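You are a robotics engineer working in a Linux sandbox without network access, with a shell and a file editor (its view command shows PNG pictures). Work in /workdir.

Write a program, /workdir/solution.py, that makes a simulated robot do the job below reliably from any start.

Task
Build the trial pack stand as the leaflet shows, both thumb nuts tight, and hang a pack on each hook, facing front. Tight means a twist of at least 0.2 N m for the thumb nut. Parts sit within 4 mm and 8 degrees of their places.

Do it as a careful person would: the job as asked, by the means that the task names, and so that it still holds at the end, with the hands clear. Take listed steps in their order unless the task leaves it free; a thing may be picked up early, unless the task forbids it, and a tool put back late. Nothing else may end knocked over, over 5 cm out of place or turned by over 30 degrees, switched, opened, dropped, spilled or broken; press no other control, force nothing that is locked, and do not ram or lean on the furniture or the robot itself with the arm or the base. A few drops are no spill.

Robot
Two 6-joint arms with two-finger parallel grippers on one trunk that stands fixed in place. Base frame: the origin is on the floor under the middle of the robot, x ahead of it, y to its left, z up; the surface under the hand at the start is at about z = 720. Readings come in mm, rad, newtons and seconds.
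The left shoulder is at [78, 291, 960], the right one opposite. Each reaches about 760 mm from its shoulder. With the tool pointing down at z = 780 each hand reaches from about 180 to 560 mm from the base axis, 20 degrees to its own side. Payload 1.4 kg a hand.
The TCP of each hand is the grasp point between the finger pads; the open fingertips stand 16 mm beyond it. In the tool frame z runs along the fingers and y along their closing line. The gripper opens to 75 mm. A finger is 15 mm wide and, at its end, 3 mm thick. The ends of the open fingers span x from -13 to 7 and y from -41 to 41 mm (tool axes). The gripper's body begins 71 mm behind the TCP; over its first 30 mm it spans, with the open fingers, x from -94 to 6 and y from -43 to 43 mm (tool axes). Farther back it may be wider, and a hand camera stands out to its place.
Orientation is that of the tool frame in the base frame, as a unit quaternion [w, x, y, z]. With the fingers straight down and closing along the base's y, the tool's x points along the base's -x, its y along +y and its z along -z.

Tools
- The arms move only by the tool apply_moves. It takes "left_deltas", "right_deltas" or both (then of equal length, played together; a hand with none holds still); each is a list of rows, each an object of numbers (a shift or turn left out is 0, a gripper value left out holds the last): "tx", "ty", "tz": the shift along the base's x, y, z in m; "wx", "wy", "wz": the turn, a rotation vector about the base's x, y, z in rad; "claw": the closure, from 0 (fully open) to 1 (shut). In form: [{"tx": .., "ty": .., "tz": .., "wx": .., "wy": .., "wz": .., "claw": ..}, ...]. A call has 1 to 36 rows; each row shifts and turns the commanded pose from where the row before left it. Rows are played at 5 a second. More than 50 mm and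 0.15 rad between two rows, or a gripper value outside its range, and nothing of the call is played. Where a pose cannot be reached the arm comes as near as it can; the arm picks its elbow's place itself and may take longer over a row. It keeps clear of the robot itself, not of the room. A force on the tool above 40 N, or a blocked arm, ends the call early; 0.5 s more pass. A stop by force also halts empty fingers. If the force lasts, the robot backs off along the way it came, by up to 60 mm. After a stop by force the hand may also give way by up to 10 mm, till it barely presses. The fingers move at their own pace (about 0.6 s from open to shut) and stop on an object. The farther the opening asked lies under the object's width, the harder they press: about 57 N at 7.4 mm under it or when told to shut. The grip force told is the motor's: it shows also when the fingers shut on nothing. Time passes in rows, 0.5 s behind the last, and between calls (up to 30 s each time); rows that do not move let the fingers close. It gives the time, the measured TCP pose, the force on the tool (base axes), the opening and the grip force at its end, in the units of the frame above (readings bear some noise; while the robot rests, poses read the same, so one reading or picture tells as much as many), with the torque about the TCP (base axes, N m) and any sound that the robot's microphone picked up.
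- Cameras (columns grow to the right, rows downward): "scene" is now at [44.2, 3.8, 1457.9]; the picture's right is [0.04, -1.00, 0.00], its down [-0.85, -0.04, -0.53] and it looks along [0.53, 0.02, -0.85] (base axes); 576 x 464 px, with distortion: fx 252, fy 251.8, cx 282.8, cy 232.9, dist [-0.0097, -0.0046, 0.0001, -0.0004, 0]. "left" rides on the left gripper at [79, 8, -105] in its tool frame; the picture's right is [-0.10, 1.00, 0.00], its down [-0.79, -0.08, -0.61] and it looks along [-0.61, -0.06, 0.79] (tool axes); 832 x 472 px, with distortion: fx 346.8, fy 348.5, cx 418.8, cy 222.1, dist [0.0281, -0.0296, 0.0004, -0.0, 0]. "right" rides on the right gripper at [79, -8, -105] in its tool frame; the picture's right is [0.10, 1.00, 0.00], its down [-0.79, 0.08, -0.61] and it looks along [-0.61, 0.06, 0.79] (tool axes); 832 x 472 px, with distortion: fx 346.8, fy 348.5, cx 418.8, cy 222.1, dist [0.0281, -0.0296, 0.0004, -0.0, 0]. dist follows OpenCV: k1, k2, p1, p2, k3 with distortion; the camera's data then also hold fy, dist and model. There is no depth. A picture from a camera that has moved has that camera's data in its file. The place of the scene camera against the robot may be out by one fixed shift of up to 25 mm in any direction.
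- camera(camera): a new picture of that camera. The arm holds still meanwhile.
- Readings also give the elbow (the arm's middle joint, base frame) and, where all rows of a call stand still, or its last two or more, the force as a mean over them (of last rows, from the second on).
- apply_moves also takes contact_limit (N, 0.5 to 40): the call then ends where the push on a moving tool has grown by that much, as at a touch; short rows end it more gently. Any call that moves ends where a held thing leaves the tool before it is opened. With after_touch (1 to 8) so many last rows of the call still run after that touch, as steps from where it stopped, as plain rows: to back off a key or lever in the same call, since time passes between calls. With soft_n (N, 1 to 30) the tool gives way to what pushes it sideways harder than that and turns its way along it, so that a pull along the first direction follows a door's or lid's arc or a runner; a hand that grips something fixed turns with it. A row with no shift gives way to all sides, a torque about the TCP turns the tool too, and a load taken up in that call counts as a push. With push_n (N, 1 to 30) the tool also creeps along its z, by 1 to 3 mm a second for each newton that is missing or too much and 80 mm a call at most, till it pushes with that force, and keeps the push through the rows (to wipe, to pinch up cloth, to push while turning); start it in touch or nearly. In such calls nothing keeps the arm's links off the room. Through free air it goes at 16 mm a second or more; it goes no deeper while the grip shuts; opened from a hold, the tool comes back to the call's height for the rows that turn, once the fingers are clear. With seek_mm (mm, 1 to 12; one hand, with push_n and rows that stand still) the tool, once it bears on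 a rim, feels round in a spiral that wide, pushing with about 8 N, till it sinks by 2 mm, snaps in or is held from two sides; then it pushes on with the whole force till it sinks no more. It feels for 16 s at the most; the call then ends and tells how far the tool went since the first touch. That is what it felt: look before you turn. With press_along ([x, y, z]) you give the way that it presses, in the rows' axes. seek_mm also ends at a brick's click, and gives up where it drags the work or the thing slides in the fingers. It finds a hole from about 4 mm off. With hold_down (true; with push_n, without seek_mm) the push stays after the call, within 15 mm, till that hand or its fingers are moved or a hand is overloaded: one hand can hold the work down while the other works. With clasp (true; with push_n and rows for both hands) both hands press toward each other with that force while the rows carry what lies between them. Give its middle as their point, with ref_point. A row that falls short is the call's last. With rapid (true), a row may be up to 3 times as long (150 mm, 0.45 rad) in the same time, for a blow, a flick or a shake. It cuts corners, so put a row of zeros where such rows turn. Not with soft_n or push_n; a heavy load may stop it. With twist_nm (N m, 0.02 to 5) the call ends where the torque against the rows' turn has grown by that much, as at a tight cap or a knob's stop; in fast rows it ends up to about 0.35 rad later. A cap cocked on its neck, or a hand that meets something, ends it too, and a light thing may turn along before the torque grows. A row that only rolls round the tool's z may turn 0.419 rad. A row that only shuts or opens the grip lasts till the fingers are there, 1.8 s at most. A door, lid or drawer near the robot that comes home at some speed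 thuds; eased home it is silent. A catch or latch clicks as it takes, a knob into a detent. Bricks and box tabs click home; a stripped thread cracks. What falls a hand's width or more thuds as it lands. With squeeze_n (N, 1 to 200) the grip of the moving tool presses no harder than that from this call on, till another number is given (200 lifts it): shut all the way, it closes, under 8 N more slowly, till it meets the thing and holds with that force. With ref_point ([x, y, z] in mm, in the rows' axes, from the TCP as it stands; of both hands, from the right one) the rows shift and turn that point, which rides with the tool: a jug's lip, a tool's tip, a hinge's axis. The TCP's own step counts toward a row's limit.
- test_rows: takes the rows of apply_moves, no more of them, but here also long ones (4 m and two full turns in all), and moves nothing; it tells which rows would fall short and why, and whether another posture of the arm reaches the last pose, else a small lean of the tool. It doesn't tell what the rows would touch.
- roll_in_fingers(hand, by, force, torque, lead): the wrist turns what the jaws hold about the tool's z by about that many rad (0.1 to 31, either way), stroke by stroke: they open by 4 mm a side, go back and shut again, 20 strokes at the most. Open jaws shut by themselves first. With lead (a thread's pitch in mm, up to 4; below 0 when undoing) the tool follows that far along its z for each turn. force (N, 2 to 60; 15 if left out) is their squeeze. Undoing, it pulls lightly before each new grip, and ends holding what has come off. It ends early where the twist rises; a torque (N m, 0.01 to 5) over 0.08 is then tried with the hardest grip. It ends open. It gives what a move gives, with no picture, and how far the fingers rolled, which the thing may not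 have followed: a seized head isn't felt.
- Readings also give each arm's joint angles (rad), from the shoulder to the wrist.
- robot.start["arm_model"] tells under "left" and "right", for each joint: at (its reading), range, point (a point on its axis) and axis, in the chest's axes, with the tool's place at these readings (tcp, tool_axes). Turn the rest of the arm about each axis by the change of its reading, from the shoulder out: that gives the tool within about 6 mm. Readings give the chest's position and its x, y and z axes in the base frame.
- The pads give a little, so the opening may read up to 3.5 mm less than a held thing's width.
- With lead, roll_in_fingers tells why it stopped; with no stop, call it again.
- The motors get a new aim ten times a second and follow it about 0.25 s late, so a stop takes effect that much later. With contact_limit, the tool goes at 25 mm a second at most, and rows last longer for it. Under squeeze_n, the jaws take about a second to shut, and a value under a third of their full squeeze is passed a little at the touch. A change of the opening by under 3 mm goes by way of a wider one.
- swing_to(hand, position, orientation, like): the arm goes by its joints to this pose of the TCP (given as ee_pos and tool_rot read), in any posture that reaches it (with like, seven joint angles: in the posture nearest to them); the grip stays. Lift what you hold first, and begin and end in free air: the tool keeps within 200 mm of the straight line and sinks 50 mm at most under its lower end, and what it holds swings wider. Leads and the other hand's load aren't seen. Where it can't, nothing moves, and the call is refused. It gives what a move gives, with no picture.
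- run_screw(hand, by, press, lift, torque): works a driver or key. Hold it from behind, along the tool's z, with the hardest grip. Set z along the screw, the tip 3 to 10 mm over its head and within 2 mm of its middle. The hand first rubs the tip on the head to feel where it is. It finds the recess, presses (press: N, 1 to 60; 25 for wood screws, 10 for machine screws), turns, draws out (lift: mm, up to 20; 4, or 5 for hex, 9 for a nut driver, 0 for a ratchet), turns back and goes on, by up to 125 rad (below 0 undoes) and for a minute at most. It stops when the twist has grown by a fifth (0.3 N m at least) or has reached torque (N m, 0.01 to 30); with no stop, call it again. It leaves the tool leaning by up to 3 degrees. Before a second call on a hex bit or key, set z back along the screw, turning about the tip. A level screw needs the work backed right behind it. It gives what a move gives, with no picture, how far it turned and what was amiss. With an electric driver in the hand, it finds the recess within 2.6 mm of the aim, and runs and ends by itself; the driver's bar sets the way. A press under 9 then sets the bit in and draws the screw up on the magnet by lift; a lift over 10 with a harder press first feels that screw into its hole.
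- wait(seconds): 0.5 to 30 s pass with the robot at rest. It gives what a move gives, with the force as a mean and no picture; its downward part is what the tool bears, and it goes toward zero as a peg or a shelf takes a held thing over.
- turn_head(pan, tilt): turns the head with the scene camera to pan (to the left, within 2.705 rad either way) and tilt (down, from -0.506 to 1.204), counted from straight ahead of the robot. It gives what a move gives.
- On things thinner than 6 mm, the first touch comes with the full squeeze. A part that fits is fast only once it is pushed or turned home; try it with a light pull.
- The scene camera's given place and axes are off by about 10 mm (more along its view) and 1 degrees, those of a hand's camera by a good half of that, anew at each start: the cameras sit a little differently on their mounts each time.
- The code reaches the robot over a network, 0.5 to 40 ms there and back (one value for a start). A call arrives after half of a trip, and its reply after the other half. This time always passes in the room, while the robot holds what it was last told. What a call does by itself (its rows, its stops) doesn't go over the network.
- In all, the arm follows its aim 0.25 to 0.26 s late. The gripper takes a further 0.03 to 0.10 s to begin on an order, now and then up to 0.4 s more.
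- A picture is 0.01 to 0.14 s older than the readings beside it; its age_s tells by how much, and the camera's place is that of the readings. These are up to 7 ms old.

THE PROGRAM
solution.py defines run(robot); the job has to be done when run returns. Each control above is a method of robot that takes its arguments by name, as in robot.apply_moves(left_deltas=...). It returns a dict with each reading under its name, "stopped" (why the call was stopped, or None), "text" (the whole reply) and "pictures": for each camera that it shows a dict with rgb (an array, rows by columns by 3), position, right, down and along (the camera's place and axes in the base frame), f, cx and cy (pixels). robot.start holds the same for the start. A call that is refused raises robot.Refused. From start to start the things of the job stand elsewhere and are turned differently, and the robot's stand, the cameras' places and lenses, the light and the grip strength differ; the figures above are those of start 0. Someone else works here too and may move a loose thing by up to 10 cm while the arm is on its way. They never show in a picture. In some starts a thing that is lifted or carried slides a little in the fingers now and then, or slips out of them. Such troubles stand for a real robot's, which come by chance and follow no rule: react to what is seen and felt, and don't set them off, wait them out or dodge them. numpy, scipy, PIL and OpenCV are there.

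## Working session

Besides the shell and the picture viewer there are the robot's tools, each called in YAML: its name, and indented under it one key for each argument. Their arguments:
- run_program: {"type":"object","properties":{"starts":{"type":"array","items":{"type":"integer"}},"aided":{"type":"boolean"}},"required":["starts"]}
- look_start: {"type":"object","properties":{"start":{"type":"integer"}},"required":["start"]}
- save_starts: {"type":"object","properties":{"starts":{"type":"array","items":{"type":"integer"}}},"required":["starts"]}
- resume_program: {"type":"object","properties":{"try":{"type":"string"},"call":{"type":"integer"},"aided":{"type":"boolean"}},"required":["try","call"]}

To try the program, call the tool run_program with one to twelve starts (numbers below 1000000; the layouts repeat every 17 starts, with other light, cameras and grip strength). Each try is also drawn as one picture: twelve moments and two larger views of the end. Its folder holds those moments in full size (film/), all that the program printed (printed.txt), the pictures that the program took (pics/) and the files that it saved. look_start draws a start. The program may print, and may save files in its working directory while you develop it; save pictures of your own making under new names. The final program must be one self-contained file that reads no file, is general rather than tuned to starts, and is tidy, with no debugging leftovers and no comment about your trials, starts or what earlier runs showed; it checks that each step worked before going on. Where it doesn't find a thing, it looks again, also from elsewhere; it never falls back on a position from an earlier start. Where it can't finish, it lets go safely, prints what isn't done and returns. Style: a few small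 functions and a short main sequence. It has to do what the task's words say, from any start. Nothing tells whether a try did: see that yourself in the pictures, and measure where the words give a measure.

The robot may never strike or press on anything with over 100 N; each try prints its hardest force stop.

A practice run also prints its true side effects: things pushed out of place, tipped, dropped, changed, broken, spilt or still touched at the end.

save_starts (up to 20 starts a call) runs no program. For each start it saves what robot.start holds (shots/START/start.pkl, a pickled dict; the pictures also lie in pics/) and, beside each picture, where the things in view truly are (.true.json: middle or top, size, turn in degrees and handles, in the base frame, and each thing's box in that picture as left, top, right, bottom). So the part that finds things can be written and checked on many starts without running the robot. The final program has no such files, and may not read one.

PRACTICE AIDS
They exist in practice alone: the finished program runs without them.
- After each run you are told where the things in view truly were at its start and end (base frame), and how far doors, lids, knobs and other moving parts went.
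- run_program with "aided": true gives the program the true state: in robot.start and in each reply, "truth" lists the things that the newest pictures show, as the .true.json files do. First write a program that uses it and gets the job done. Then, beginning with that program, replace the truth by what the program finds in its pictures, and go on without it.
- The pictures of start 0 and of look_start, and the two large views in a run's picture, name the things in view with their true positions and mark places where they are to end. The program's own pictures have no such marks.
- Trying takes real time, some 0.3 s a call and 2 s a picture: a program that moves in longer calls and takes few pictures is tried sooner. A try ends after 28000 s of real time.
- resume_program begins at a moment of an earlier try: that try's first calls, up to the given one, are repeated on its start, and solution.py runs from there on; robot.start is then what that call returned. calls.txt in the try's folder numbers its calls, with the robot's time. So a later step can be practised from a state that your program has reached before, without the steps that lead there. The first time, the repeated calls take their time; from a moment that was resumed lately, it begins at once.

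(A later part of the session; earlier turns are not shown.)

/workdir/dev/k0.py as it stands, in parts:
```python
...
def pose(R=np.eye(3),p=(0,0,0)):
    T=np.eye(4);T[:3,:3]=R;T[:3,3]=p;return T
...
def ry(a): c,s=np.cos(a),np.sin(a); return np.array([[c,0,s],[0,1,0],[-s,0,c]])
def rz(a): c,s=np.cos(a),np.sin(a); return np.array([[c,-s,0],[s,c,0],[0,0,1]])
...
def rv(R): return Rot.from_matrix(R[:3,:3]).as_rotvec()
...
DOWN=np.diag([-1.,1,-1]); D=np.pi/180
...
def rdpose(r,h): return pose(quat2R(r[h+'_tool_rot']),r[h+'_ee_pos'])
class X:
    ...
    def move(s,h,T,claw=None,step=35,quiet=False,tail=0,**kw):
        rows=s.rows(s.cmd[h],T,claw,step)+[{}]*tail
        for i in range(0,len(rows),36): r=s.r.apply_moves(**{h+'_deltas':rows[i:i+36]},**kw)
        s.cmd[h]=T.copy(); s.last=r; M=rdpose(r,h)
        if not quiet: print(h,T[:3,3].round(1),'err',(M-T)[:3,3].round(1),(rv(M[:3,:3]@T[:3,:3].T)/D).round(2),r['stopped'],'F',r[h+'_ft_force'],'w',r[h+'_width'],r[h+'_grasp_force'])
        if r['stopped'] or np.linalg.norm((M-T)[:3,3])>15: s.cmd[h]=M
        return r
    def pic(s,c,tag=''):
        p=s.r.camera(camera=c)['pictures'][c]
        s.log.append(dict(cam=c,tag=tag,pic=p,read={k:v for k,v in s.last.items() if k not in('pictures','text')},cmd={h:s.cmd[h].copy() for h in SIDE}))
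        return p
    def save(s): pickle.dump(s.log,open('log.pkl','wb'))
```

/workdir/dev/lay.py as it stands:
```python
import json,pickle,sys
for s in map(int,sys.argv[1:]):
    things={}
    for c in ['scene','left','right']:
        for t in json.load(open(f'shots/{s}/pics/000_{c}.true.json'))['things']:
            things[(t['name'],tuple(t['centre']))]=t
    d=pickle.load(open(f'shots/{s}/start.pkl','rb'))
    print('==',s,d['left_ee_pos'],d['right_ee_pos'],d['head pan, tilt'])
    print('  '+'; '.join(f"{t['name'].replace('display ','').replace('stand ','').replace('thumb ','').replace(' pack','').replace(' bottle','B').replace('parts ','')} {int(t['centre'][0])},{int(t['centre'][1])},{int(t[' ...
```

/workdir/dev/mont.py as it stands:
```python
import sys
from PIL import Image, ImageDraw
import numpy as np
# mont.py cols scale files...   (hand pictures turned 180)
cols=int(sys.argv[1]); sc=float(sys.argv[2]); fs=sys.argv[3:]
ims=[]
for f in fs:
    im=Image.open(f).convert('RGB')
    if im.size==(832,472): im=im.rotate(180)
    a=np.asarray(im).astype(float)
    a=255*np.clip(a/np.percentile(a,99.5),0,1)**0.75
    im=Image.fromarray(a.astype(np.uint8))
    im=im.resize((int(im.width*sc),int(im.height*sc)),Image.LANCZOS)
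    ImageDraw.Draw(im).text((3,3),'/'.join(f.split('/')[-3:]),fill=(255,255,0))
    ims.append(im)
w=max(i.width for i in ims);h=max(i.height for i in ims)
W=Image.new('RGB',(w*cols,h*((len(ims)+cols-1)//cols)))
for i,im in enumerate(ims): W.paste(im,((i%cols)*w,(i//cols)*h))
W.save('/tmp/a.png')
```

View /workdir/start0/pics/000_scene.png

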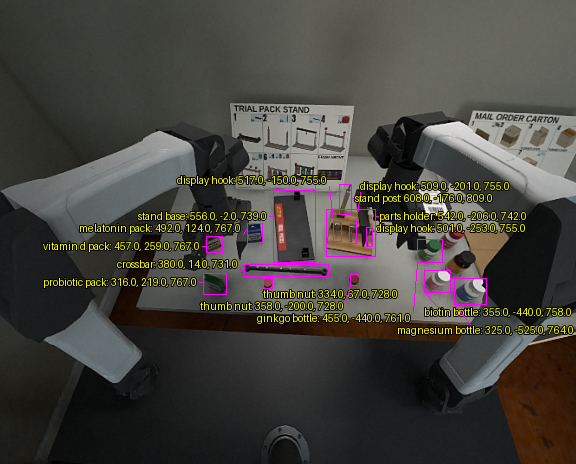

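```bash
cd /workdir; python dev/lay.py 0 1 2 3 4 5 6 7 8 9 10 11 12 13 14 15 16; cat shots/1/pics/000_scene.true.json | head -c 2500
```

```text
== 0 [298.1, 149.9, 976.0] [345.7, -193.9, 976.1] [0.042, 1.012]
  crossbar 380,14,731 y-91.0; hook 501,-253,755 y-99.0; hook 509,-201,755 y-99.0; hook 517,-150,755 y-99.0; melatonin 492,124,767 y-78.0; holder 542,-206,742 y-99.0; probiotic 316,219,767 y-108.0; base 556,-2,739 y-173.0; post 596,-255,809 y-99.0; post 608,-176,809 y-99.0; nut 334,67,728 y5.0; nut 358,-200,728 y95.0; vitamin d 457,259,767 y-58.0
== 1 [358.6, 168.8, 936.6] [323.9, -81.0, 937.3] [-0.019, 1.152]
  crossbar 321,71,731 y-85.0; hook 302,-161,755 y-81.0; hook 310,-213,755 y-81.0; hook 318,-264,755 y-81.0; leaflet 649,83,853 y-89.0; melatonin 387,253,767 y-55.0; holder 344,-208,742 y-81.0; probiotic 234,228,767 y134.0; base 441,55,739 y-96.0; post 397,-159,809 y-81.0; post 409,-238,809 y-81.0; nut 207,-23,728 y-116.0; nut 209,96,728 y34.0; vitamin d 367,353,767 y-5.0
== 2 [305.1, 135.7, 1009.7] [277.9, -436.8, 987.3] [0.25, 1.117]
  brown carton left bottom flap 395,-580,728 yNone; crossbar 412,43,731 y-89.0; hook 514,-135,755 y-75.0; hook 528,-185,755 y-75.0; hook 542,-235,755 y-75.0; melatonin 477,252,767 y174.0; probiotic 410,213,767 y-5.0; base 598,98,739 y-93.0; post 608,-122,809 y-75.0; post 629,-199,809 y-75.0; nut 351,29,728 y71.0; nut 351,219,728 y6.0; vitamin d 614,373,767 y-100.0
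== 3 [319.2, 94.5, 938.1] [354.0, -173.2, 938.1] [-0.028, 1.079]
  crossbar 334,-37,731 y-91.0; hook 402,-275,755 y-72.0; hook 418,-324,755 y-72.0; hook 434,-374,755 y-72.0; leaflet 758,-102,853 y-89.0; melatonin 537,168,767 y164.0; holder 449,-314,742 y-72.0; probiotic 363,215,767 y92.0; base 505,-27,739 y-64.0; post 494,-257,809 y-72.0; post 519,-334,809 y-72.0; nut 279,46,728 y-37.0; nut 290,136,728 y79.0; vitamin d 372,294,767 y41.0
== 4 [360.5, 161.1, 938.0] [371.0, -133.7, 938.2] [0.089, 1.07]
  crossbar 373,76,731 y-91.0; hook 329,-220,755 y-113.0; hook 350,-173,755 y-113.0; hook 370,-125,755 y-113.0; melatonin 431,215,767 y-83.0; holder 380,-186,742 y-113.0; probiotic 420,317,767 y-78.0; base 554,56,739 y-178.0; post 420,-247,809 y-113.0; post 451,-173,809 y-113.0; nut 303,1,728 y14.0; nut 305,89,728 y104.0; vitamin d 487,305,767 y-77.0
== 5 [279.7, 431.9, 959.3] [338.1, -203.1, 976.7] [0.115, 1.199]
  crossbar 483,-7,731 y-74.0; hook 374,-312,755 y-91.0; hook 375,-260,755 y-91.0; hook 376,-208,755 y-91.0; melatonin 521,200,767 y81.0; holder 408,-261,742 y-91.0; probiotic 306,224,767 y-175.0; base 627,-148,739 y93.0; post 468,-302,809 y-91.0; post 469,-222,809 y-91.0; nut 365,102,728 y1.0; nut 367,-56,728 y-70.0; vitamin d 390,338,767 y-113.0
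== 6 [308.3, 131.9, 974.2] [273.6, -444.8, 968.8] [0.159, 0.901]
  crossbar 380,13,731 y-86.0; hook 480,-265,755 y-109.0; hook 498,-216,755 y-109.0; hook 515,-167,755 y-109.0; melatonin 505,302,767 y-111.0; probiotic 365,264,767 y-134.0; base 534,56,739 y-77.0; post 572,-285,809 y-109.0; post 599,-209,809 y-109.0; nut 308,1,728 y18.0; nut 328,-137,728 y-96.0; vitamin d 441,312,767 y89.0
== 7 [292.7, 265.7, 993.1] [269.4, -50.2, 973.4] [0.182, 1.056]
  crossbar 274,142,731 y-81.0; hook 347,-83,727 y-141.0 t90; hook 402,-182,755 y-66.0; hook 424,-229,755 y-66.0; leaflet 658,26,853 y-89.0; melatonin 426,312,767 y-94.0; holder 433,-168,742 y-66.0; probiotic 196,243,767 y-45.0; base 420,123,739 y80.0; post 471,-107,809 y-66.0; post 504,-179,809 y-66.0; nut 205,139,728 y-4.0; nut 249,-34,728 y-143.0; vitamin d 391,462,767 y-15.0
== 8 [324.6, 226.5, 936.6] [330.3, -59.3, 936.5] [0.22, 1.112]
  crossbar 326,101,731 y-90.0; hook 274,-195,755 y-110.0; hook 291,-146,755 y-110.0; hook 309,-97,755 y-110.0; melatonin 475,379,767 y-116.0; holder 323,-157,742 y-110.0; probiotic 239,233,767 y-90.0; base 457,142,739 y-76.0; post 366,-215,809 y-110.0; post 393,-140,809 y-110.0; nut 232,120,728 y-70.0; nut 249,302,728 y77.0; vitamin d 361,362,767 y-82.0
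== 9 [292.8, 160.2, 989.2] [368.2, -469.2, 936.2] [0.283, 1.133]
  crossbar 315,39,731 y-81.0; hook 395,-65,731 y40.0 t90; hook 437,-146,755 y-79.0; hook 447,-197,755 y-79.0; melatonin 373,319,767 y48.0; probiotic 305,240,767 y-90.0; base 544,116,739 y-102.0; post 522,-89,809 y-79.0; post 537,-168,809 y-79.0; nut 240,327,728 y-22.0; nut 243,115,728 y99.0; vitamin d 263,409,767 y-119.0
== 10 [336.3, 207.2, 964.6] [257.2, -90.3, 999.4] [0.103, 1.131]
  crossbar 268,68,731 y-89.0; hook 276,-248,755 y-104.0; hook 289,-197,755 y-104.0; hook 301,-147,755 y-104.0; leaflet 678,64,853 y-89.0; melatonin 433,268,767 y-106.0; holder 322,-205,742 y-104.0; probiotic 184,240,767 y-118.0; base 446,56,739 y76.0; post 370,-259,809 y-104.0; post 389,-181,809 y-104.0; nut 197,-55,728 y65.0; nut 318,160,728 y-170.0; vitamin d 352,393,767 y-40.0
== 11 [303.9, 138.4, 993.0] [311.4, -120.6, 961.9] [-0.065, 1.077]
  crossbar 320,-11,731 y-90.0; hook 402,-237,755 y-72.0; hook 403,-287,740 y-99.0 t7; hook 434,-336,755 y-72.0; melatonin 522,237,767 y101.0; holder 450,-276,742 y-72.0; probiotic 360,228,767 y-125.0; base 473,30,739 y64.0; post 495,-220,809 y-72.0; post 519,-296,809 y-72.0; nut 238,-62,728 y-125.0; nut 249,3,728 y21.0; vitamin d 356,326,767 y-63.0
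== 12 [318.4, 234.8, 937.6] [269.7, -47.3, 979.9] [0.052, 1.042]
  crossbar 388,80,731 y96.0; hook 429,-222,755 y-103.0; hook 441,-171,755 y-103.0; hook 453,-120,755 y-103.0; melatonin 466,297,767 y2.0; holder 474,-179,742 y-103.0; probiotic 307,201,767 y-69.0; base 554,92,739 y-66.0; post 523,-231,809 y-103.0; post 541,-153,809 y-103.0; nut 324,-33,728 y104.0; nut 397,263,728 y102.0; vitamin d 510,364,767 y80.0
== 13 [302.8, 140.3, 1003.0] [278.8, -435.8, 959.3] [0.031, 1.061]
  crossbar 397,107,731 y-92.0; hook 538,-264,755 y-104.0; hook 551,-213,755 y-104.0; hook 563,-163,755 y-104.0; melatonin 354,247,767 y-79.0; probiotic 305,268,767 y-114.0; base 553,88,739 y-114.0; post 632,-274,809 y-104.0; post 651,-196,809 y-104.0; nut 297,-110,728 y154.0; nut 306,36,728 y60.0; vitamin d 507,368,767 y-83.0
== 14 [363.6, 154.4, 938.0] [257.1, -466.6, 969.5] [-0.005, 1.101]
  crossbar 380,-4,731 y84.0; hook 398,-315,755 y-115.0; hook 420,-268,755 y-115.0; hook 441,-221,755 y-115.0; melatonin 488,205,767 y-66.0; probiotic 419,284,767 y-64.0; base 530,11,739 y98.0; post 488,-343,809 y-115.0; post 521,-270,809 y-115.0; nut 272,-154,728 y-80.0; nut 392,182,728 y18.0; vitamin d 302,285,767 y169.0
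== 15 [352.5, 180.1, 937.6] [261.3, -464.5, 1009.9] [-0.091, 0.951]
  brown carton left bottom flap 395,-630,728 yNone; crossbar 434,-33,731 y-88.0; hook 518,-273,755 y-99.0; hook 527,-222,755 y-99.0; hook 535,-170,755 y-99.0; melatonin 513,260,767 y-60.0; probiotic 361,229,767 y-131.0; base 608,-3,739 y-178.0; post 613,-276,809 y-99.0; post 625,-197,809 y-99.0; nut 351,71,728 y-43.0; nut 437,239,728 y-24.0; vitamin d 355,305,767 y-147.0
== 16 [351.7, 182.2, 937.6] [353.6, -490.2, 939.1] [0.0, 1.075]
  crossbar 323,79,731 y-84.0; hook 412,-253,755 y-104.0; hook 425,-202,755 y-104.0; hook 437,-152,755 y-104.0; melatonin 498,278,767 y-78.0; probiotic 328,263,767 y-104.0; base 491,66,739 y-116.0; post 506,-263,809 y-104.0; post 525,-186,809 y-104.0; nut 265,27,728 y4.0; nut 268,158,728 y10.0; vitamin d 396,267,767 y40.0
{"time_s": 0.0, "things": [{"name": "stand base", "centre": [441.0, 55.0, 739.0], "size": [280.0, 120.0, 38.0], "yaw": -96.0, "tilt": 0, "foot_top_z": [720.0, 758.0], "box": [216, 192, 304, 230]}, {"name": "stand post", "centre": [397.0, -159.0, 809.0], "size": [14.0, 14.0, 158.0], "yaw": -81.0, "tilt": 0, "foot_top_z": [730.0, 888.0], "box": [327, 207, 334, 220]}, {"name": "stand post", "centre": [409.0, -238.0, 809.0], "size": [14.0, 14.0, 158.0], "yaw": -81.0, "tilt": 0, "foot_top_z": [730.0, 888.0], "box": [348, 190, 365, 217]}, {"name": "crossbar", "centre": [321.0, 71.0, 731.0], "size": [262.0, 18.0, 23.0], "yaw": -85.0, "tilt": 0, "foot_top_z": [720.0, 743.0], "box": [211, 236, 296, 251]}, {"name": "display hook", "centre": [302.0, -161.0, 755.0], "size": [20.0, 70.0, 25.0], "yaw": -81.0, "tilt": 1, "foot_top_z": [742.0, 768.0], "box": [325, 233, 334, 256]}, {"name": "vitamin d pack", "centre": [367.0, 353.0, 767.0], "size": [48.0, 20.0, 94.0], "yaw":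 -5.0, "tilt": 0, "foot_top_z": [720.0, 814.0], "box": [152, 212, 172, 239]}, {"name": "display hook", "centre": [310.0, -213.0, 755.0], "size": [20.0, 70.0, 25.0], "yaw": -81.0, "tilt": 1, "foot_top_z": [742.0, 768.0], "box": [341, 230, 351, 253]}, {"name": "probiotic pack", "centre": [234.0, 228.0, 767.0], "size": [48.0, 20.0, 94.0], "yaw": 134.0, "tilt": 0, "foot_top_z": [720.0, 814.0], "box": [185, 257, 210, 280]}, {"name": "display hook", "centre": [318.0, -264.0, 755.0], "size": [20.0, 70.0, 25.0], "yaw": -81.0, "tilt": 1, "foot_top_z": [742.0, 768.0], "box": [357, 228, 368, 250]}, {"name": "melatonin pack", "centre": [387.0, 253.0, 767.0], "size": [48.0, 20.0, 94.0], "yaw": -55.0, "tilt": 0, "foot_top_z": [720.0, 814.0], "box": [182, 209, 207, 232]}, {"name": "thumb nut", "centre": [209.0, 96.0, 728.0], "size": [27.0, 27.0, 16.0], "yaw": 34.0, "tilt": 0, "foot_top_z": [720.0, 736.0], "box": [240, 275, 250, 284]}, {"name": "thumb nut", "centre": [207.0, -23.0, 728.0], "size": [27.0, 27.0, 16.0], "yaw": -116.0, "tilt": 0, "foot_top_z": [720.0, 736.0], "box": [280, 275, 290, 284]}, {"name": "parts holder", "centre": [344.0, -208.0, 742.0], "size": [150.0, 170.0, 45.0], "yaw": -81.0, "tilt": 0, "foot_top_z": [720.0, 765.0], "box": [313, 209, 374, 266]}, {"name": "leaflet", "centre": [649.0, 83.0, 853.0], "size": [420.0, 193.0, 265.0], "yaw": -89.0, "tilt": 0, "foot_top_z": [720.0, 985.0], "box": [196, 82, 319, 184]}, {"name": "ginkgo bottle", "centre": [355.0, -390.0, 761.0], "size": [45.0, 45.0, 82.
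```

```bash
cd /workdir; python - <<'E'
from PIL import Image
import numpy as np,pickle
ims=[]
for s in range(17):
    d=pickle.load(open(f'shots/{s}/start.pkl','rb'));ims.append(d['pictures']['scene']['rgb'][60:400,40:540])
for k,name in((0,'a'),(9,'b')):
    W=np.zeros((340*3,1500,3),np.uint8)
    for i,im in enumerate(ims[k:k+9]): W[i//3*340:i//3*340+340,i%3*500:i%3*500+500]=im
    Image.fromarray(W).save(f'/tmp/{name}.png')
E
```

```text
(no output)
```

View /tmp/a.png

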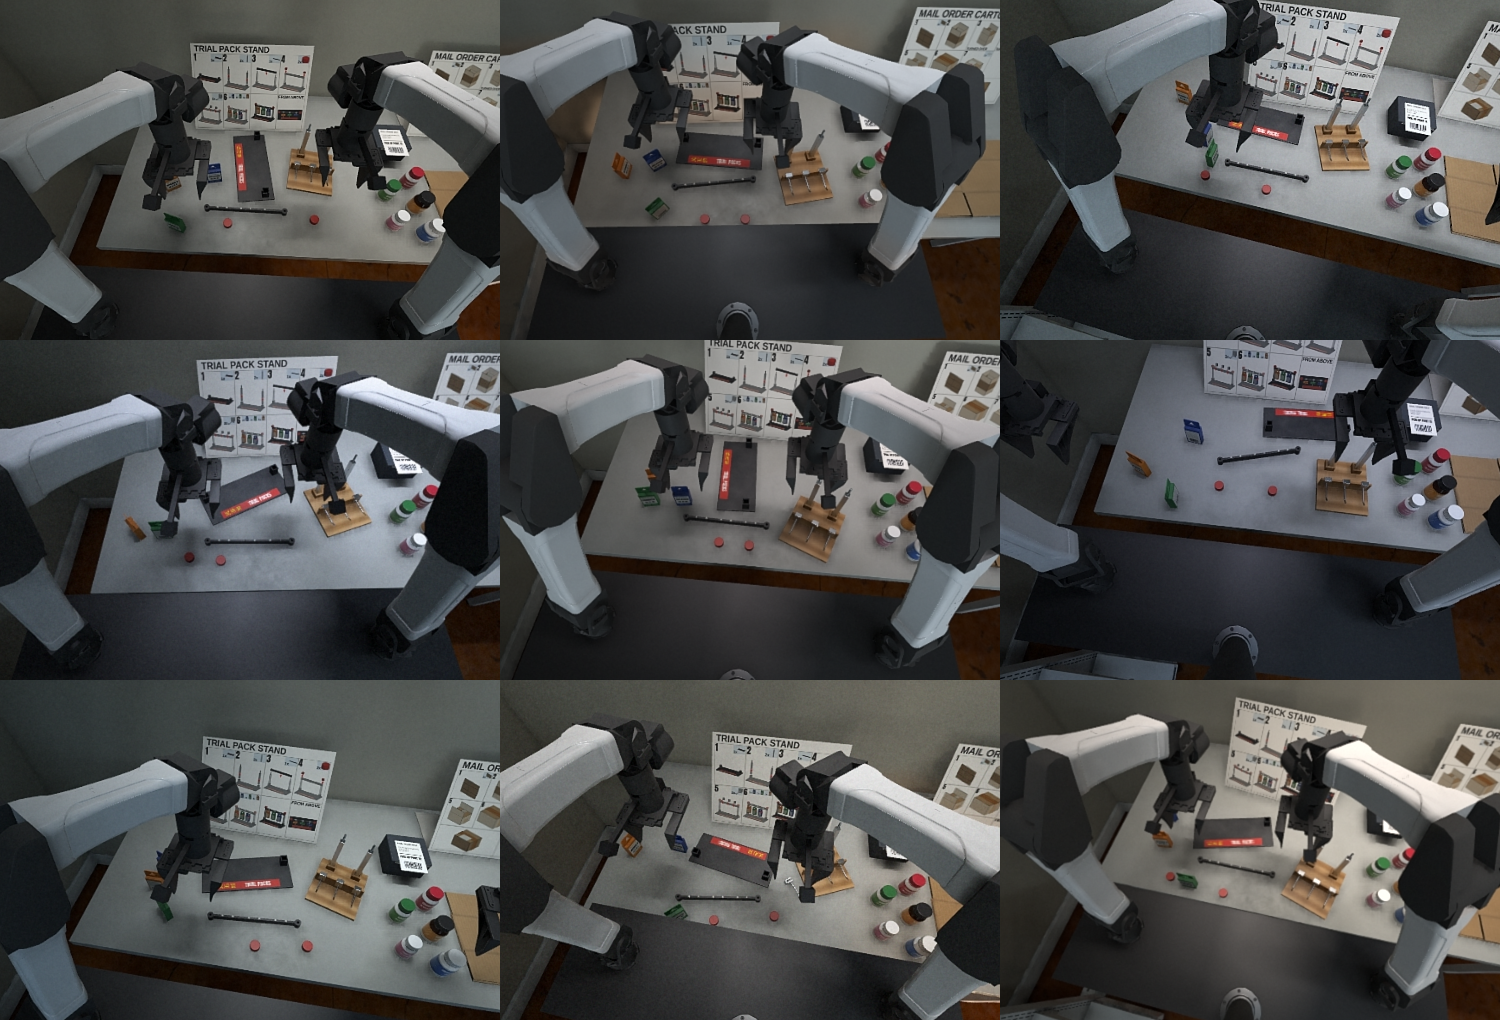

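View /tmp/b.png

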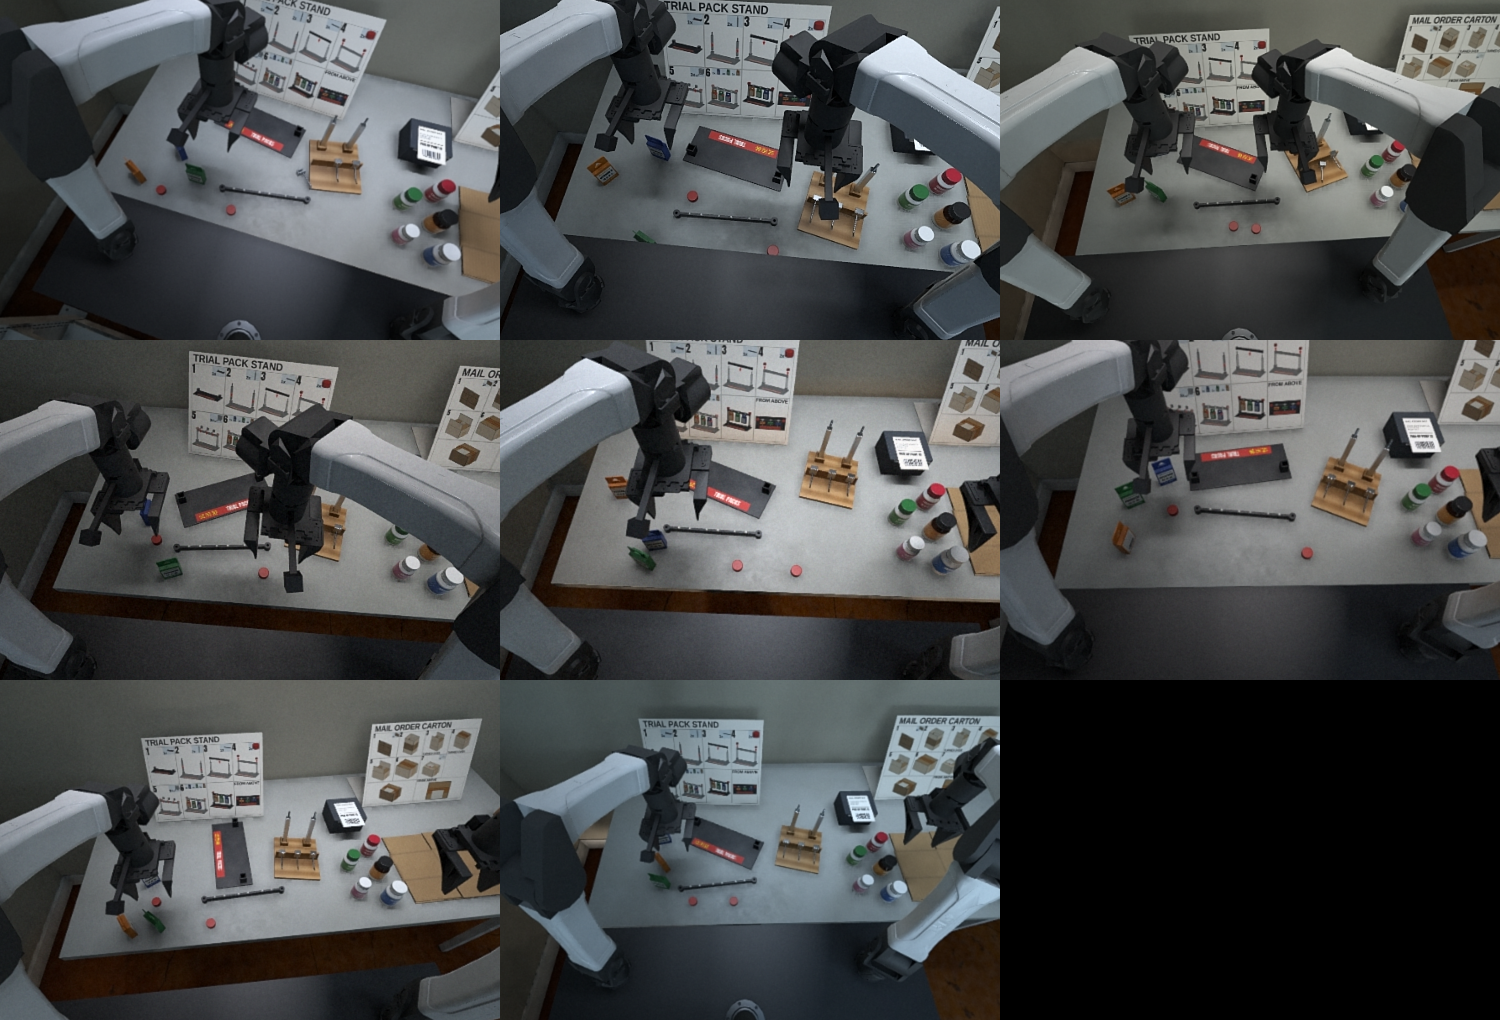

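```bash
cd /workdir; ls runs/003_start1/pics/*.png | tr '\n' ' '; python dev/mont.py 2 1.0 runs/003_start1/pics/0{10,11,12,13,14,09}_*.png
```

```text
runs/003_start1/pics/000_left.png runs/003_start1/pics/000_right.png runs/003_start1/pics/000_scene.png runs/003_start1/pics/005_left.png runs/003_start1/pics/009_left.png runs/003_start1/pics/014_left.png runs/003_start1/pics/017_left.png runs/003_start1/pics/020_left.png runs/003_start1/pics/022_left.png runs/003_start1/pics/025_left.png runs/003_start1/pics/028_left.png runs/003_start1/pics/031_right.png runs/003_start1/pics/033_right.png runs/003_start1/pics/037_right.png runs/003_start1/pics/042_right.png runs/003_start1/pics/045_right.png runs/003_start1/pics/048_right.png Traceback (most recent call last):
  File "/workdir/dev/mont.py", line 8, in <module>
    im=Image.open(f).convert('RGB')
       ~~~~~~~~~~^^^
    fp = builtins.open(filename, "rb")
FileNotFoundError: [Errno 2] No such file or directory: 'runs/003_start1/pics/010_*.png'
```

View /tmp/a.png

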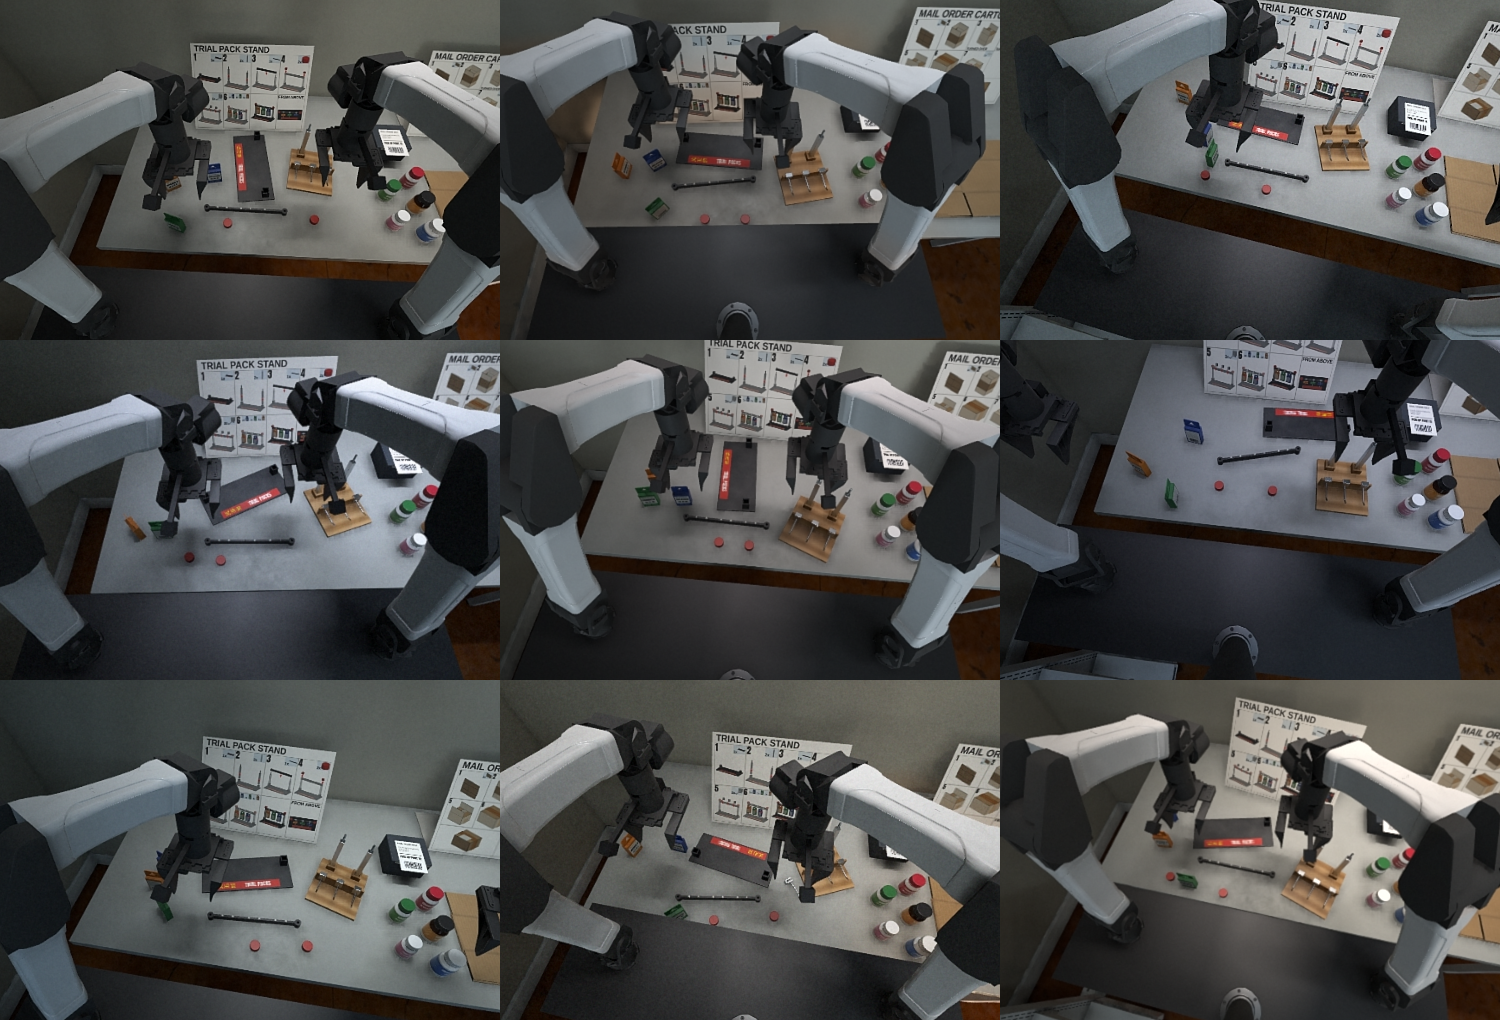

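```bash
cd /workdir; python dev/mont.py 2 1.0 runs/003_start1/pics/0{05,09,14,17}_left.png
```

```text
(no output)
```

View /tmp/a.png

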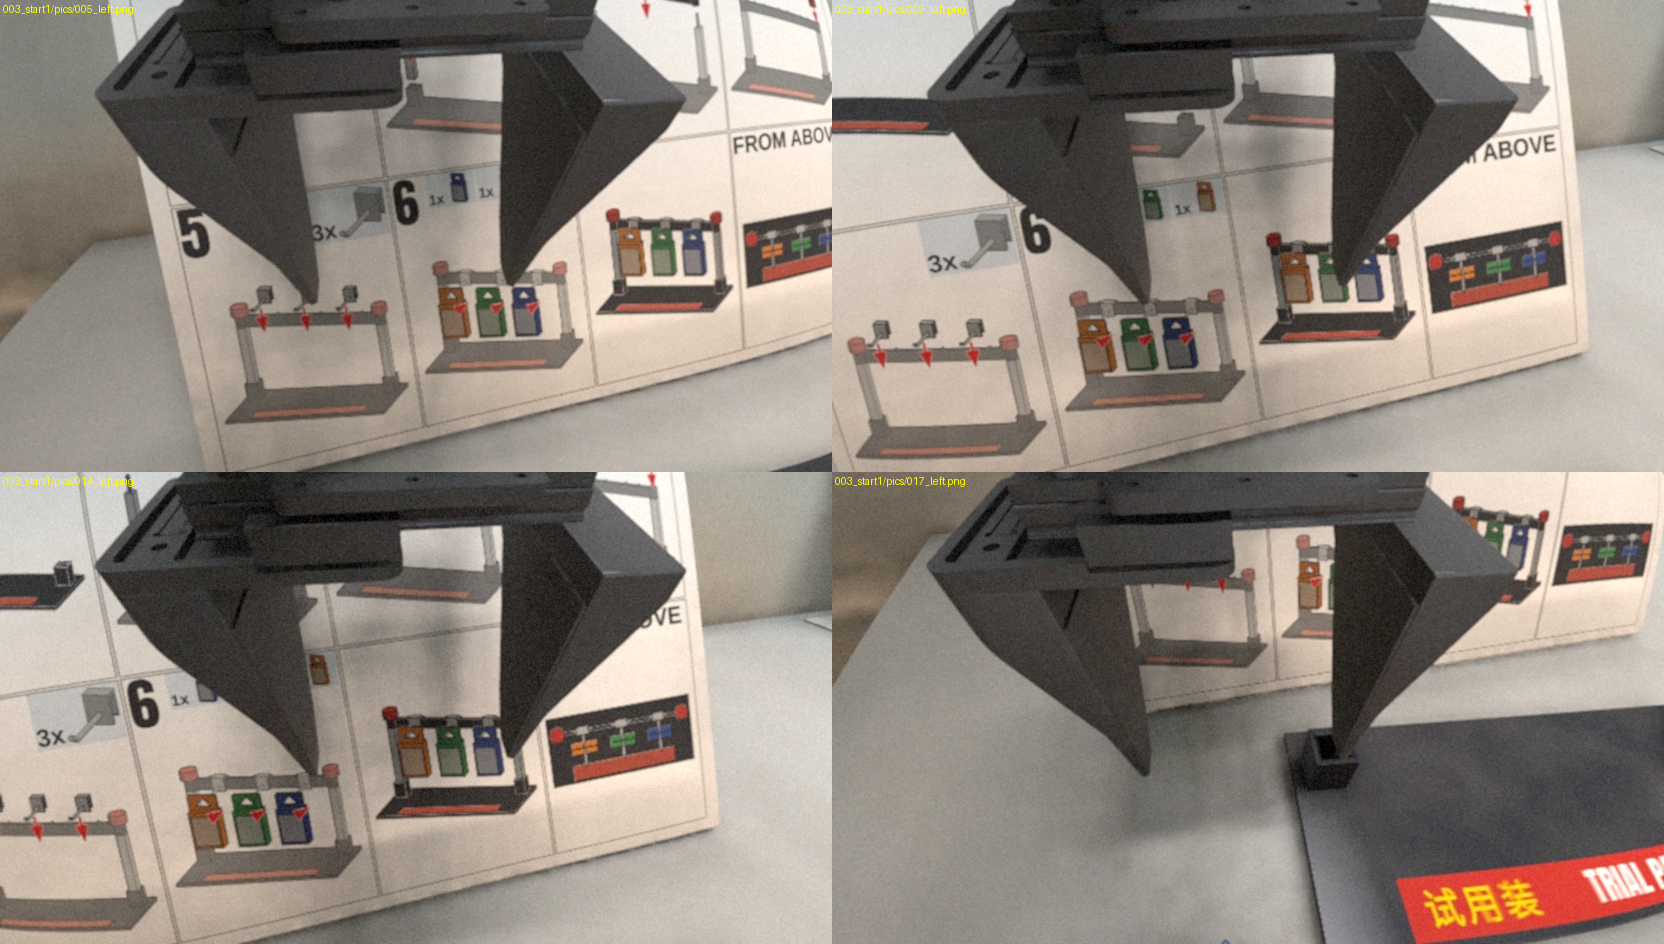

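```bash
cd /workdir; python - <<'E'
import json,numpy as np
for s in (0,1,3,7,10,11,12,15):
    th={}
    for c in ['scene','left','right']:
        for t in json.load(open(f'shots/{s}/pics/000_{c}.true.json'))['things']: th[(t['name'],tuple(t['centre']))]=t
    print(s,'; '.join(f"{t['name']} {[int(v) for v in t['centre']]} {[int(v) for v in t.get('size',[])]}" for k,t in sorted(th.items()) if not any(w in t['name'] for w in('hook','post','pack','nut','crossbar','flap'))))
E
cat > /tmp/e.py <<'E'
def run(robot):
    x=X(robot);T=robot.start['truth'];B=[t for t in T if t['name']=='stand base'][0]
    Bp=pose(rz(B['yaw']*D),B['centre'][:2]+[720]);h='right'
    x.move('left',pose(DOWN,[300,330,960]),quiet=True)
    # settling
    for p in([400,-60,900],[300,-100,880],[450,0,860]):
        G=pose(DOWN,p);C=G.copy();x.move(h,C,quiet=True);es=[]
        for i in range(6):
            M=rdpose(x.last,h);e=np.r_[(M-G)[:3,3],rv(M[:3,:3]@G[:3,:3].T)];es.append((e/[1,1,1,D,D,D]).round(1).tolist())
            C=pose(Rot.from_rotvec(-e[3:]).as_matrix()@C[:3,:3],C[:3,3]-e[:3]);x.move(h,C,quiet=True)
        print(p,*es,sep='\n  ')
    # table press
    x.move(h,pose(DOWN,[240,-75,900]),claw=1,quiet=True);x.move(h,pose(DOWN,[240,-75,760]),quiet=True)
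    for z in(750,745,740,735,730,725,720,715,720,730,740,750):
        r=x.move(h,pose(DOWN,[240,-75,z]),quiet=True,tail=2);print(z,r[h+'_ee_pos'],r[h+'_ft_force'],r['stopped'])
        if r['stopped']: break
    x.move(h,pose(DOWN,[240,-75,860]),claw=0,quiet=True)
    S=Bp@[122,30,24,1];R=rz((B['yaw']+90)*D)@ry(-15*D)@DOWN
    x.move(h,pose(R,S[:3]+[0,0,90]));x.pic(h);r=x.move(h,pose(R,S[:3]+[0,0,4]),tail=2);x.pic(h)
    r=x.move(h,pose(R,S[:3]+[0,0,4]),claw=1,tail=4);x.pic(h)
    for dz in(10,20,35):
        r=x.move(h,pose(R,S[:3]+[0,0,dz]),tail=2);print(r[h+'_wrist_torque']);x.pic(h)
    x.pic('scene')
    r=x.move(h,pose(R,S[:3]+[-40,-60,35]),tail=2,step=15);x.pic(h)
    r=x.move(h,pose(R,S[:3]+[-40,-60,4]),tail=2,step=10);x.pic(h);print(r['text'])
    r=x.move(h,pose(R,S[:3]+[-40,-60,4]),claw=0,tail=4)
    r=x.move(h,pose(R,S[:3]+[-40,-60,100]));x.save()
E
cat dev/k0.py /tmp/e.py > solution.py
```

```text
0 biotin bottle [355, -440, 758] [42, 42, 76]; ginkgo bottle [455, -440, 761] [45, 45, 82]; magnesium bottle [325, -525, 764] [48, 48, 88]; parts holder [542, -206, 742] [150, 170, 45]; stand base [556, -2, 739] [280, 120, 38]
1 biotin bottle [255, -390, 758] [42, 42, 76]; ginkgo bottle [355, -390, 761] [45, 45, 82]; leaflet [649, 83, 853] [420, 193, 265]; parts holder [344, -208, 742] [150, 170, 45]; stand base [441, 55, 739] [280, 120, 38]
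3 biotin bottle [305, -490, 758] [42, 42, 76]; ginkgo bottle [405, -490, 761] [45, 45, 82]; leaflet [758, -102, 853] [420, 193, 265]; parts holder [449, -314, 742] [150, 170, 45]; stand base [505, -27, 739] [280, 120, 38]
7 biotin bottle [255, -340, 758] [42, 42, 76]; ginkgo bottle [355, -340, 761] [45, 45, 82]; leaflet [658, 26, 853] [420, 193, 265]; parts holder [433, -168, 742] [150, 170, 45]; stand base [420, 123, 739] [280, 120, 38]
10 biotin bottle [255, -390, 758] [42, 42, 76]; ginkgo bottle [355, -390, 761] [45, 45, 82]; leaflet [678, 64, 853] [420, 193, 265]; parts holder [322, -205, 742] [150, 170, 45]; stand base [446, 56, 739] [280, 120, 38]
11 biotin bottle [305, -440, 758] [42, 42, 76]; ginkgo bottle [405, -440, 761] [45, 45, 82]; parts holder [450, -276, 742] [150, 170, 45]; stand base [473, 30, 739] [280, 120, 38]
12 biotin bottle [355, -390, 758] [42, 42, 76]; parts holder [474, -179, 742] [150, 170, 45]; stand base [554, 92, 739] [280, 120, 38]
15 biotin bottle [405, -390, 758] [42, 42, 76]; magnesium bottle [375, -475, 764] [48, 48, 88]; stand base [608, -3, 739] [280, 120, 38]; turmeric bottle [465, -475, 763] [48, 48, 86]
```

run_program:
  starts: [1]
  aided: true

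```text
start 1: the program ran to its end; ended at 49 s after 56 calls; force stops 0; side effects: hooks post is still touched; picture: runs/006_start1/film.png
truly, at the start (base frame, mm): stand base middle [441.0, 55.0, 739.0], turned -96.0 degrees; stand post middle [397.0, -159.0, 809.0], turned -81.0 degrees; stand post middle [409.0, -238.0, 809.0], turned -81.0 degrees; crossbar middle [321.0, 71.0, 731.0], turned -85.0 degrees; display hook middle [302.0, -161.0, 755.0], turned -81.0 degrees; vitamin d pack middle [367.0, 353.0, 767.0], turned -5.0 degrees; display hook middle [310.0, -213.0, 755.0], turned -81.0 degrees; probiotic pack middle [234.0, 228.0, 767.0], turned 134.0 degrees; display hook middle [318.0, -264.0, 755.0], turned -81.0 degrees; melatonin pack middle [387.0, 253.0, 767.0], turned -55.0 degrees; thumb nut middle [209.0, 96.0, 728.0], turned 34.0 degrees; thumb nut middle [207.0, -23.0, 728.0], turned -116.0 degrees; parts holder middle [344.0, -208.0, 742.0], turned -81.0 degrees; leaflet middle [649.0, 83.0, 853.0], turned -89.0 degrees; ginkgo bottle middle [355.0, -390.0, 761.0], turned -90.0 degrees; biotin bottle middle [255.0, -390.0, 758.0], turned -105.0 degrees
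truly, at the end (base frame, mm): stand base middle [415.0, -7.0, 743.0], turned -101.0 degrees; stand post middle [389.0, -185.0, 811.0], turned -82.0 degrees; stand post middle [406.0, -251.0, 809.0], turned -83.0 degrees; crossbar middle [321.0, 71.0, 731.0], turned -85.0 degrees; display hook middle [302.0, -172.0, 755.0], turned -83.0 degrees; vitamin d pack middle [367.0, 353.0, 767.0], turned -5.0 degrees; display hook middle [308.0, -223.0, 755.0], turned -83.0 degrees; probiotic pack middle [234.0, 228.0, 767.0], turned 134.0 degrees; display hook middle [315.0, -274.0, 755.0], turned -83.0 degrees; melatonin pack middle [387.0, 253.0, 767.0], turned -55.0 degrees; thumb nut middle [209.0, 96.0, 728.0], turned 34.0 degrees; thumb nut middle [207.0, -23.0, 728.0], turned -116.0 degrees; parts holder middle [342.0, -219.0, 742.0], turned -83.0 degrees; ginkgo bottle middle [355.0, -390.0, 761.0], turned -90.0 degrees; biotin bottle middle [255.0, -390.0, 758.0], turned -105.0 degrees; leaflet middle [649.0, 83.0, 853.0], turned -89.0 degrees
] None
740 [240.8, -75.2, 754.8] [-2.0, -1.5, 2.8] None
735 [240.8, -75.2, 754.8] [-1.2, -1.1, 2.3] None
730 [240.9, -75.2, 754.8] [-2.9, -1.0, 2.5] None
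725 [240.9, -75.2, 754.8] [-2.1, -1.3, 0.9] None
720 [240.9, -75.2, 754.8] [-1.5, -2.0, 1.5] None
715 [240.9, -75.1, 754.8] [-2.1, -2.3, 0.9] None
720 [240.9, -75.1, 754.8] [-1.2, -1.4, 2.2] None
730 [241.0, -75.1, 754.8] [-1.4, -1.7, 2.2] None
740 [241.0, -75.1, 754.8] [-1.7, -1.6, 2.6] None
750 [239.9, -75.7, 763.2] [0.4, 0.8, -2.3] None
right [458.1 -69.5 834. ] err [-0.3  0.9 13.1] [ 0.41 -0.21  0.16] None F [-1.6, -0.2, -0.3] w 74.7 0.1
right [458.1 -69.5 748. ] err [ 3.5 -0.8 13.8] [ 0.19 -0.31  0.02] None F [0.1, 0.6, 2.1] w 74.7 0.1
right [458.1 -69.5 748. ] err [ 3.6 -1.7 13. ] [ 0.04 -0.06  1.27] None F [-5.9, -3.0, 1.0] w 21.4 53.9
right [458.1 -69.5 754. ] err [ 3.  -0.1  8.5] [ 0.12 -0.2   1.51] None F [0.9, -0.4, -7.1] w 21.4 54.3
[0.13, -0.1, 0.21]
right [458.1 -69.5 764. ] err [-1.  -1.9  3.8] [-0.52  0.88  0.61] None F [1.6, 1.4, -14.7] w 21.4 54.0
[-0.33, -0.09, 0.04]
right [458.1 -69.5 779. ] err [-5.  -4.8  1.3] [-1.38  1.51  0.37] None F [3.1, 3.6, -14.8] w 21.4 54.4
[-0.67, 0.01, -0.01]
right [ 418.1 -129.5  779. ] err [ 2.2 -1.   7.1] [-0.84 -0.16 -1.74] None F [6.8, 8.1, -14.2] w 21.7 53.5
right [ 418.1 -129.5  748. ] err [ 4.5 -2.1 20. ] [-0.61 -0.76 -1.94] None F [-0.7, 1.1, 14.0] w 21.4 53.8
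clock: 46.2
left_ee_pos: [300.9, 329.5, 960.8]
left_tool_rot: [0.003, -0.001, 1.0, 0.002]
left_ft_force: [1.0, -0.9, 0.2]
left_mean force: [0.35, 0.09, -0.15]
left_wrist_torque: [0.02, -0.04, 0.02]
left_width: 75.0
left_grasp_force: 0.0
left_joint angles: [-0.103, 0.052, 0.0, 1.848, 1.236, 1.573, -0.101]
left_elbow: [94.1, 302.9, 1224.0]
right_ee_pos: [422.6, -131.6, 768.0]
right_tool_rot: [0.137, 0.068, 0.988, -0.014]
right_ft_force: [-0.7, 1.1, 14.0]
right_mean force: [-2.22, -0.19, 14.46]
right_wrist_torque: [-0.51, 0.3, -0.43]
right_width: 21.4
right_grasp_force: 53.8
right_joint angles: [0.443, 0.667, 0.0, 1.808, 0.44, 1.73, 0.562]
right_elbow: [225.9, -222.1, 1168.1]
right joints allow a turn about the tool's z of: [1.571, -2.618]
chest position: [-0.2, -0.0, 960.0]
chest axes: [[1.0, 0.0, 0.0002], [0.0, 1.0, -0.0001], [-0.0002, 0.0001, 1.0]]
head pan, tilt: [-0.019, 1.152]
right [ 418.1 -129.5  748. ] err [ 7.9 15.9  4.6] [ 3.67 -1.55  1.28] None F [-3.4, 6.4, 21.5] w 74.1 0.0
right [ 418.1 -129.5  844. ] err [ -9.3  -9.6 -12.4] [-1.61  2.21  0.69] None F [-1.6, 1.3, -3.9] w 74.7 0.0
```

```bash
cd /workdir; head -30 runs/006_start1/printed.txt; cat runs/006_start1/calls.txt | cut -c1-200 | head -40
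```

```text
[400, -60, 900]
  [-0.3, -0.1, 0.8, 0.1, -0.2, -0.2]
  [-0.1, 0.1, -0.5, -0.1, 0.1, 0.0]
  [0.0, 0.2, 0.4, -0.1, 0.1, 0.0]
  [-0.4, -0.5, -0.5, -0.1, 0.2, 0.0]
  [0.2, 0.4, 0.6, 0.0, 0.1, 0.0]
  [0.3, 0.2, 0.6, 0.0, 0.0, 0.0]
[300, -100, 880]
  [0.5, -1.2, -0.1, -0.1, 0.3, 0.3]
  [-0.9, 1.1, -0.4, -0.2, 0.2, 0.0]
  [-0.4, -0.4, -0.1, 0.1, -0.1, -0.3]
  [0.2, 0.4, 0.1, 0.1, -0.2, 0.0]
  [0.2, 0.5, 0.2, 0.2, -0.2, 0.0]
  [0.2, 0.1, -0.6, -0.2, 0.2, 0.0]
[450, 0, 860]
  [-10.3, -4.3, 3.8, 0.2, -0.5, -0.3]
  [-10.1, -5.2, 0.3, 0.0, -0.1, -0.3]
  [-8.7, -4.3, -0.4, 0.2, -0.5, -0.3]
  [-9.3, -5.2, -3.1, 0.0, -0.1, 0.0]
  [-7.4, -4.2, -1.3, 0.3, -0.5, 0.0]
  [-7.0, -4.1, -0.9, 0.5, -0.6, 0.0]
750 [240.8, -74.8, 756.1] [-0.2, -0.9, 2.9] None
745 [240.8, -75.2, 754.8] [-2.1, -1.4, 1.2] None
740 [240.8, -75.2, 754.8] [-2.0, -1.5, 2.8] None
735 [240.8, -75.2, 754.8] [-1.2, -1.1, 2.3] None
730 [240.9, -75.2, 754.8] [-2.9, -1.0, 2.5] None
725 [240.9, -75.2, 754.8] [-2.1, -1.3, 0.9] None
720 [240.9, -75.2, 754.8] [-1.5, -2.0, 1.5] None
715 [240.9, -75.1, 754.8] [-2.1, -2.3, 0.9] None
720 [240.9, -75.1, 754.8] [-1.2, -1.4, 2.2] None
1 1.6 s apply_moves
2 2.7 s apply_moves
3 3.4 s apply_moves
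4 4.2 s apply_moves
5 4.9 s apply_moves
6 5.6 s apply_moves
7 6.3 s apply_moves
8 7.1 s apply_moves
9 8.4 s apply_moves
10 9.1 s apply_moves
11 9.9 s apply_moves
12 10.6 s apply_moves
13 11.3 s apply_moves
14 12.1 s apply_moves
15 12.8 s apply_moves
16 14.5 s apply_moves
17 15.3 s apply_moves
18 16.0 s apply_moves
19 16.7 s apply_moves
20 17.4 s apply_moves
21 18.2 s apply_moves
22 18.9 s apply_moves
23 20.8 s apply_moves
24 22.4 s apply_moves
25 23.5 s apply_moves
26 24.2 s apply_moves
27 25.0 s apply_moves
28 25.7 s apply_moves
29 26.4 s apply_moves
30 27.2 s apply_moves
31 27.9 s apply_moves
32 28.6 s apply_moves
33 29.4 s apply_moves
34 30.1 s apply_moves
35 30.8 s apply_moves
36 31.9 s apply_moves
37 33.3 s apply_moves
38 35.3 s apply_moves
39 35.3 s camera
40 36.9 s apply_moves
```

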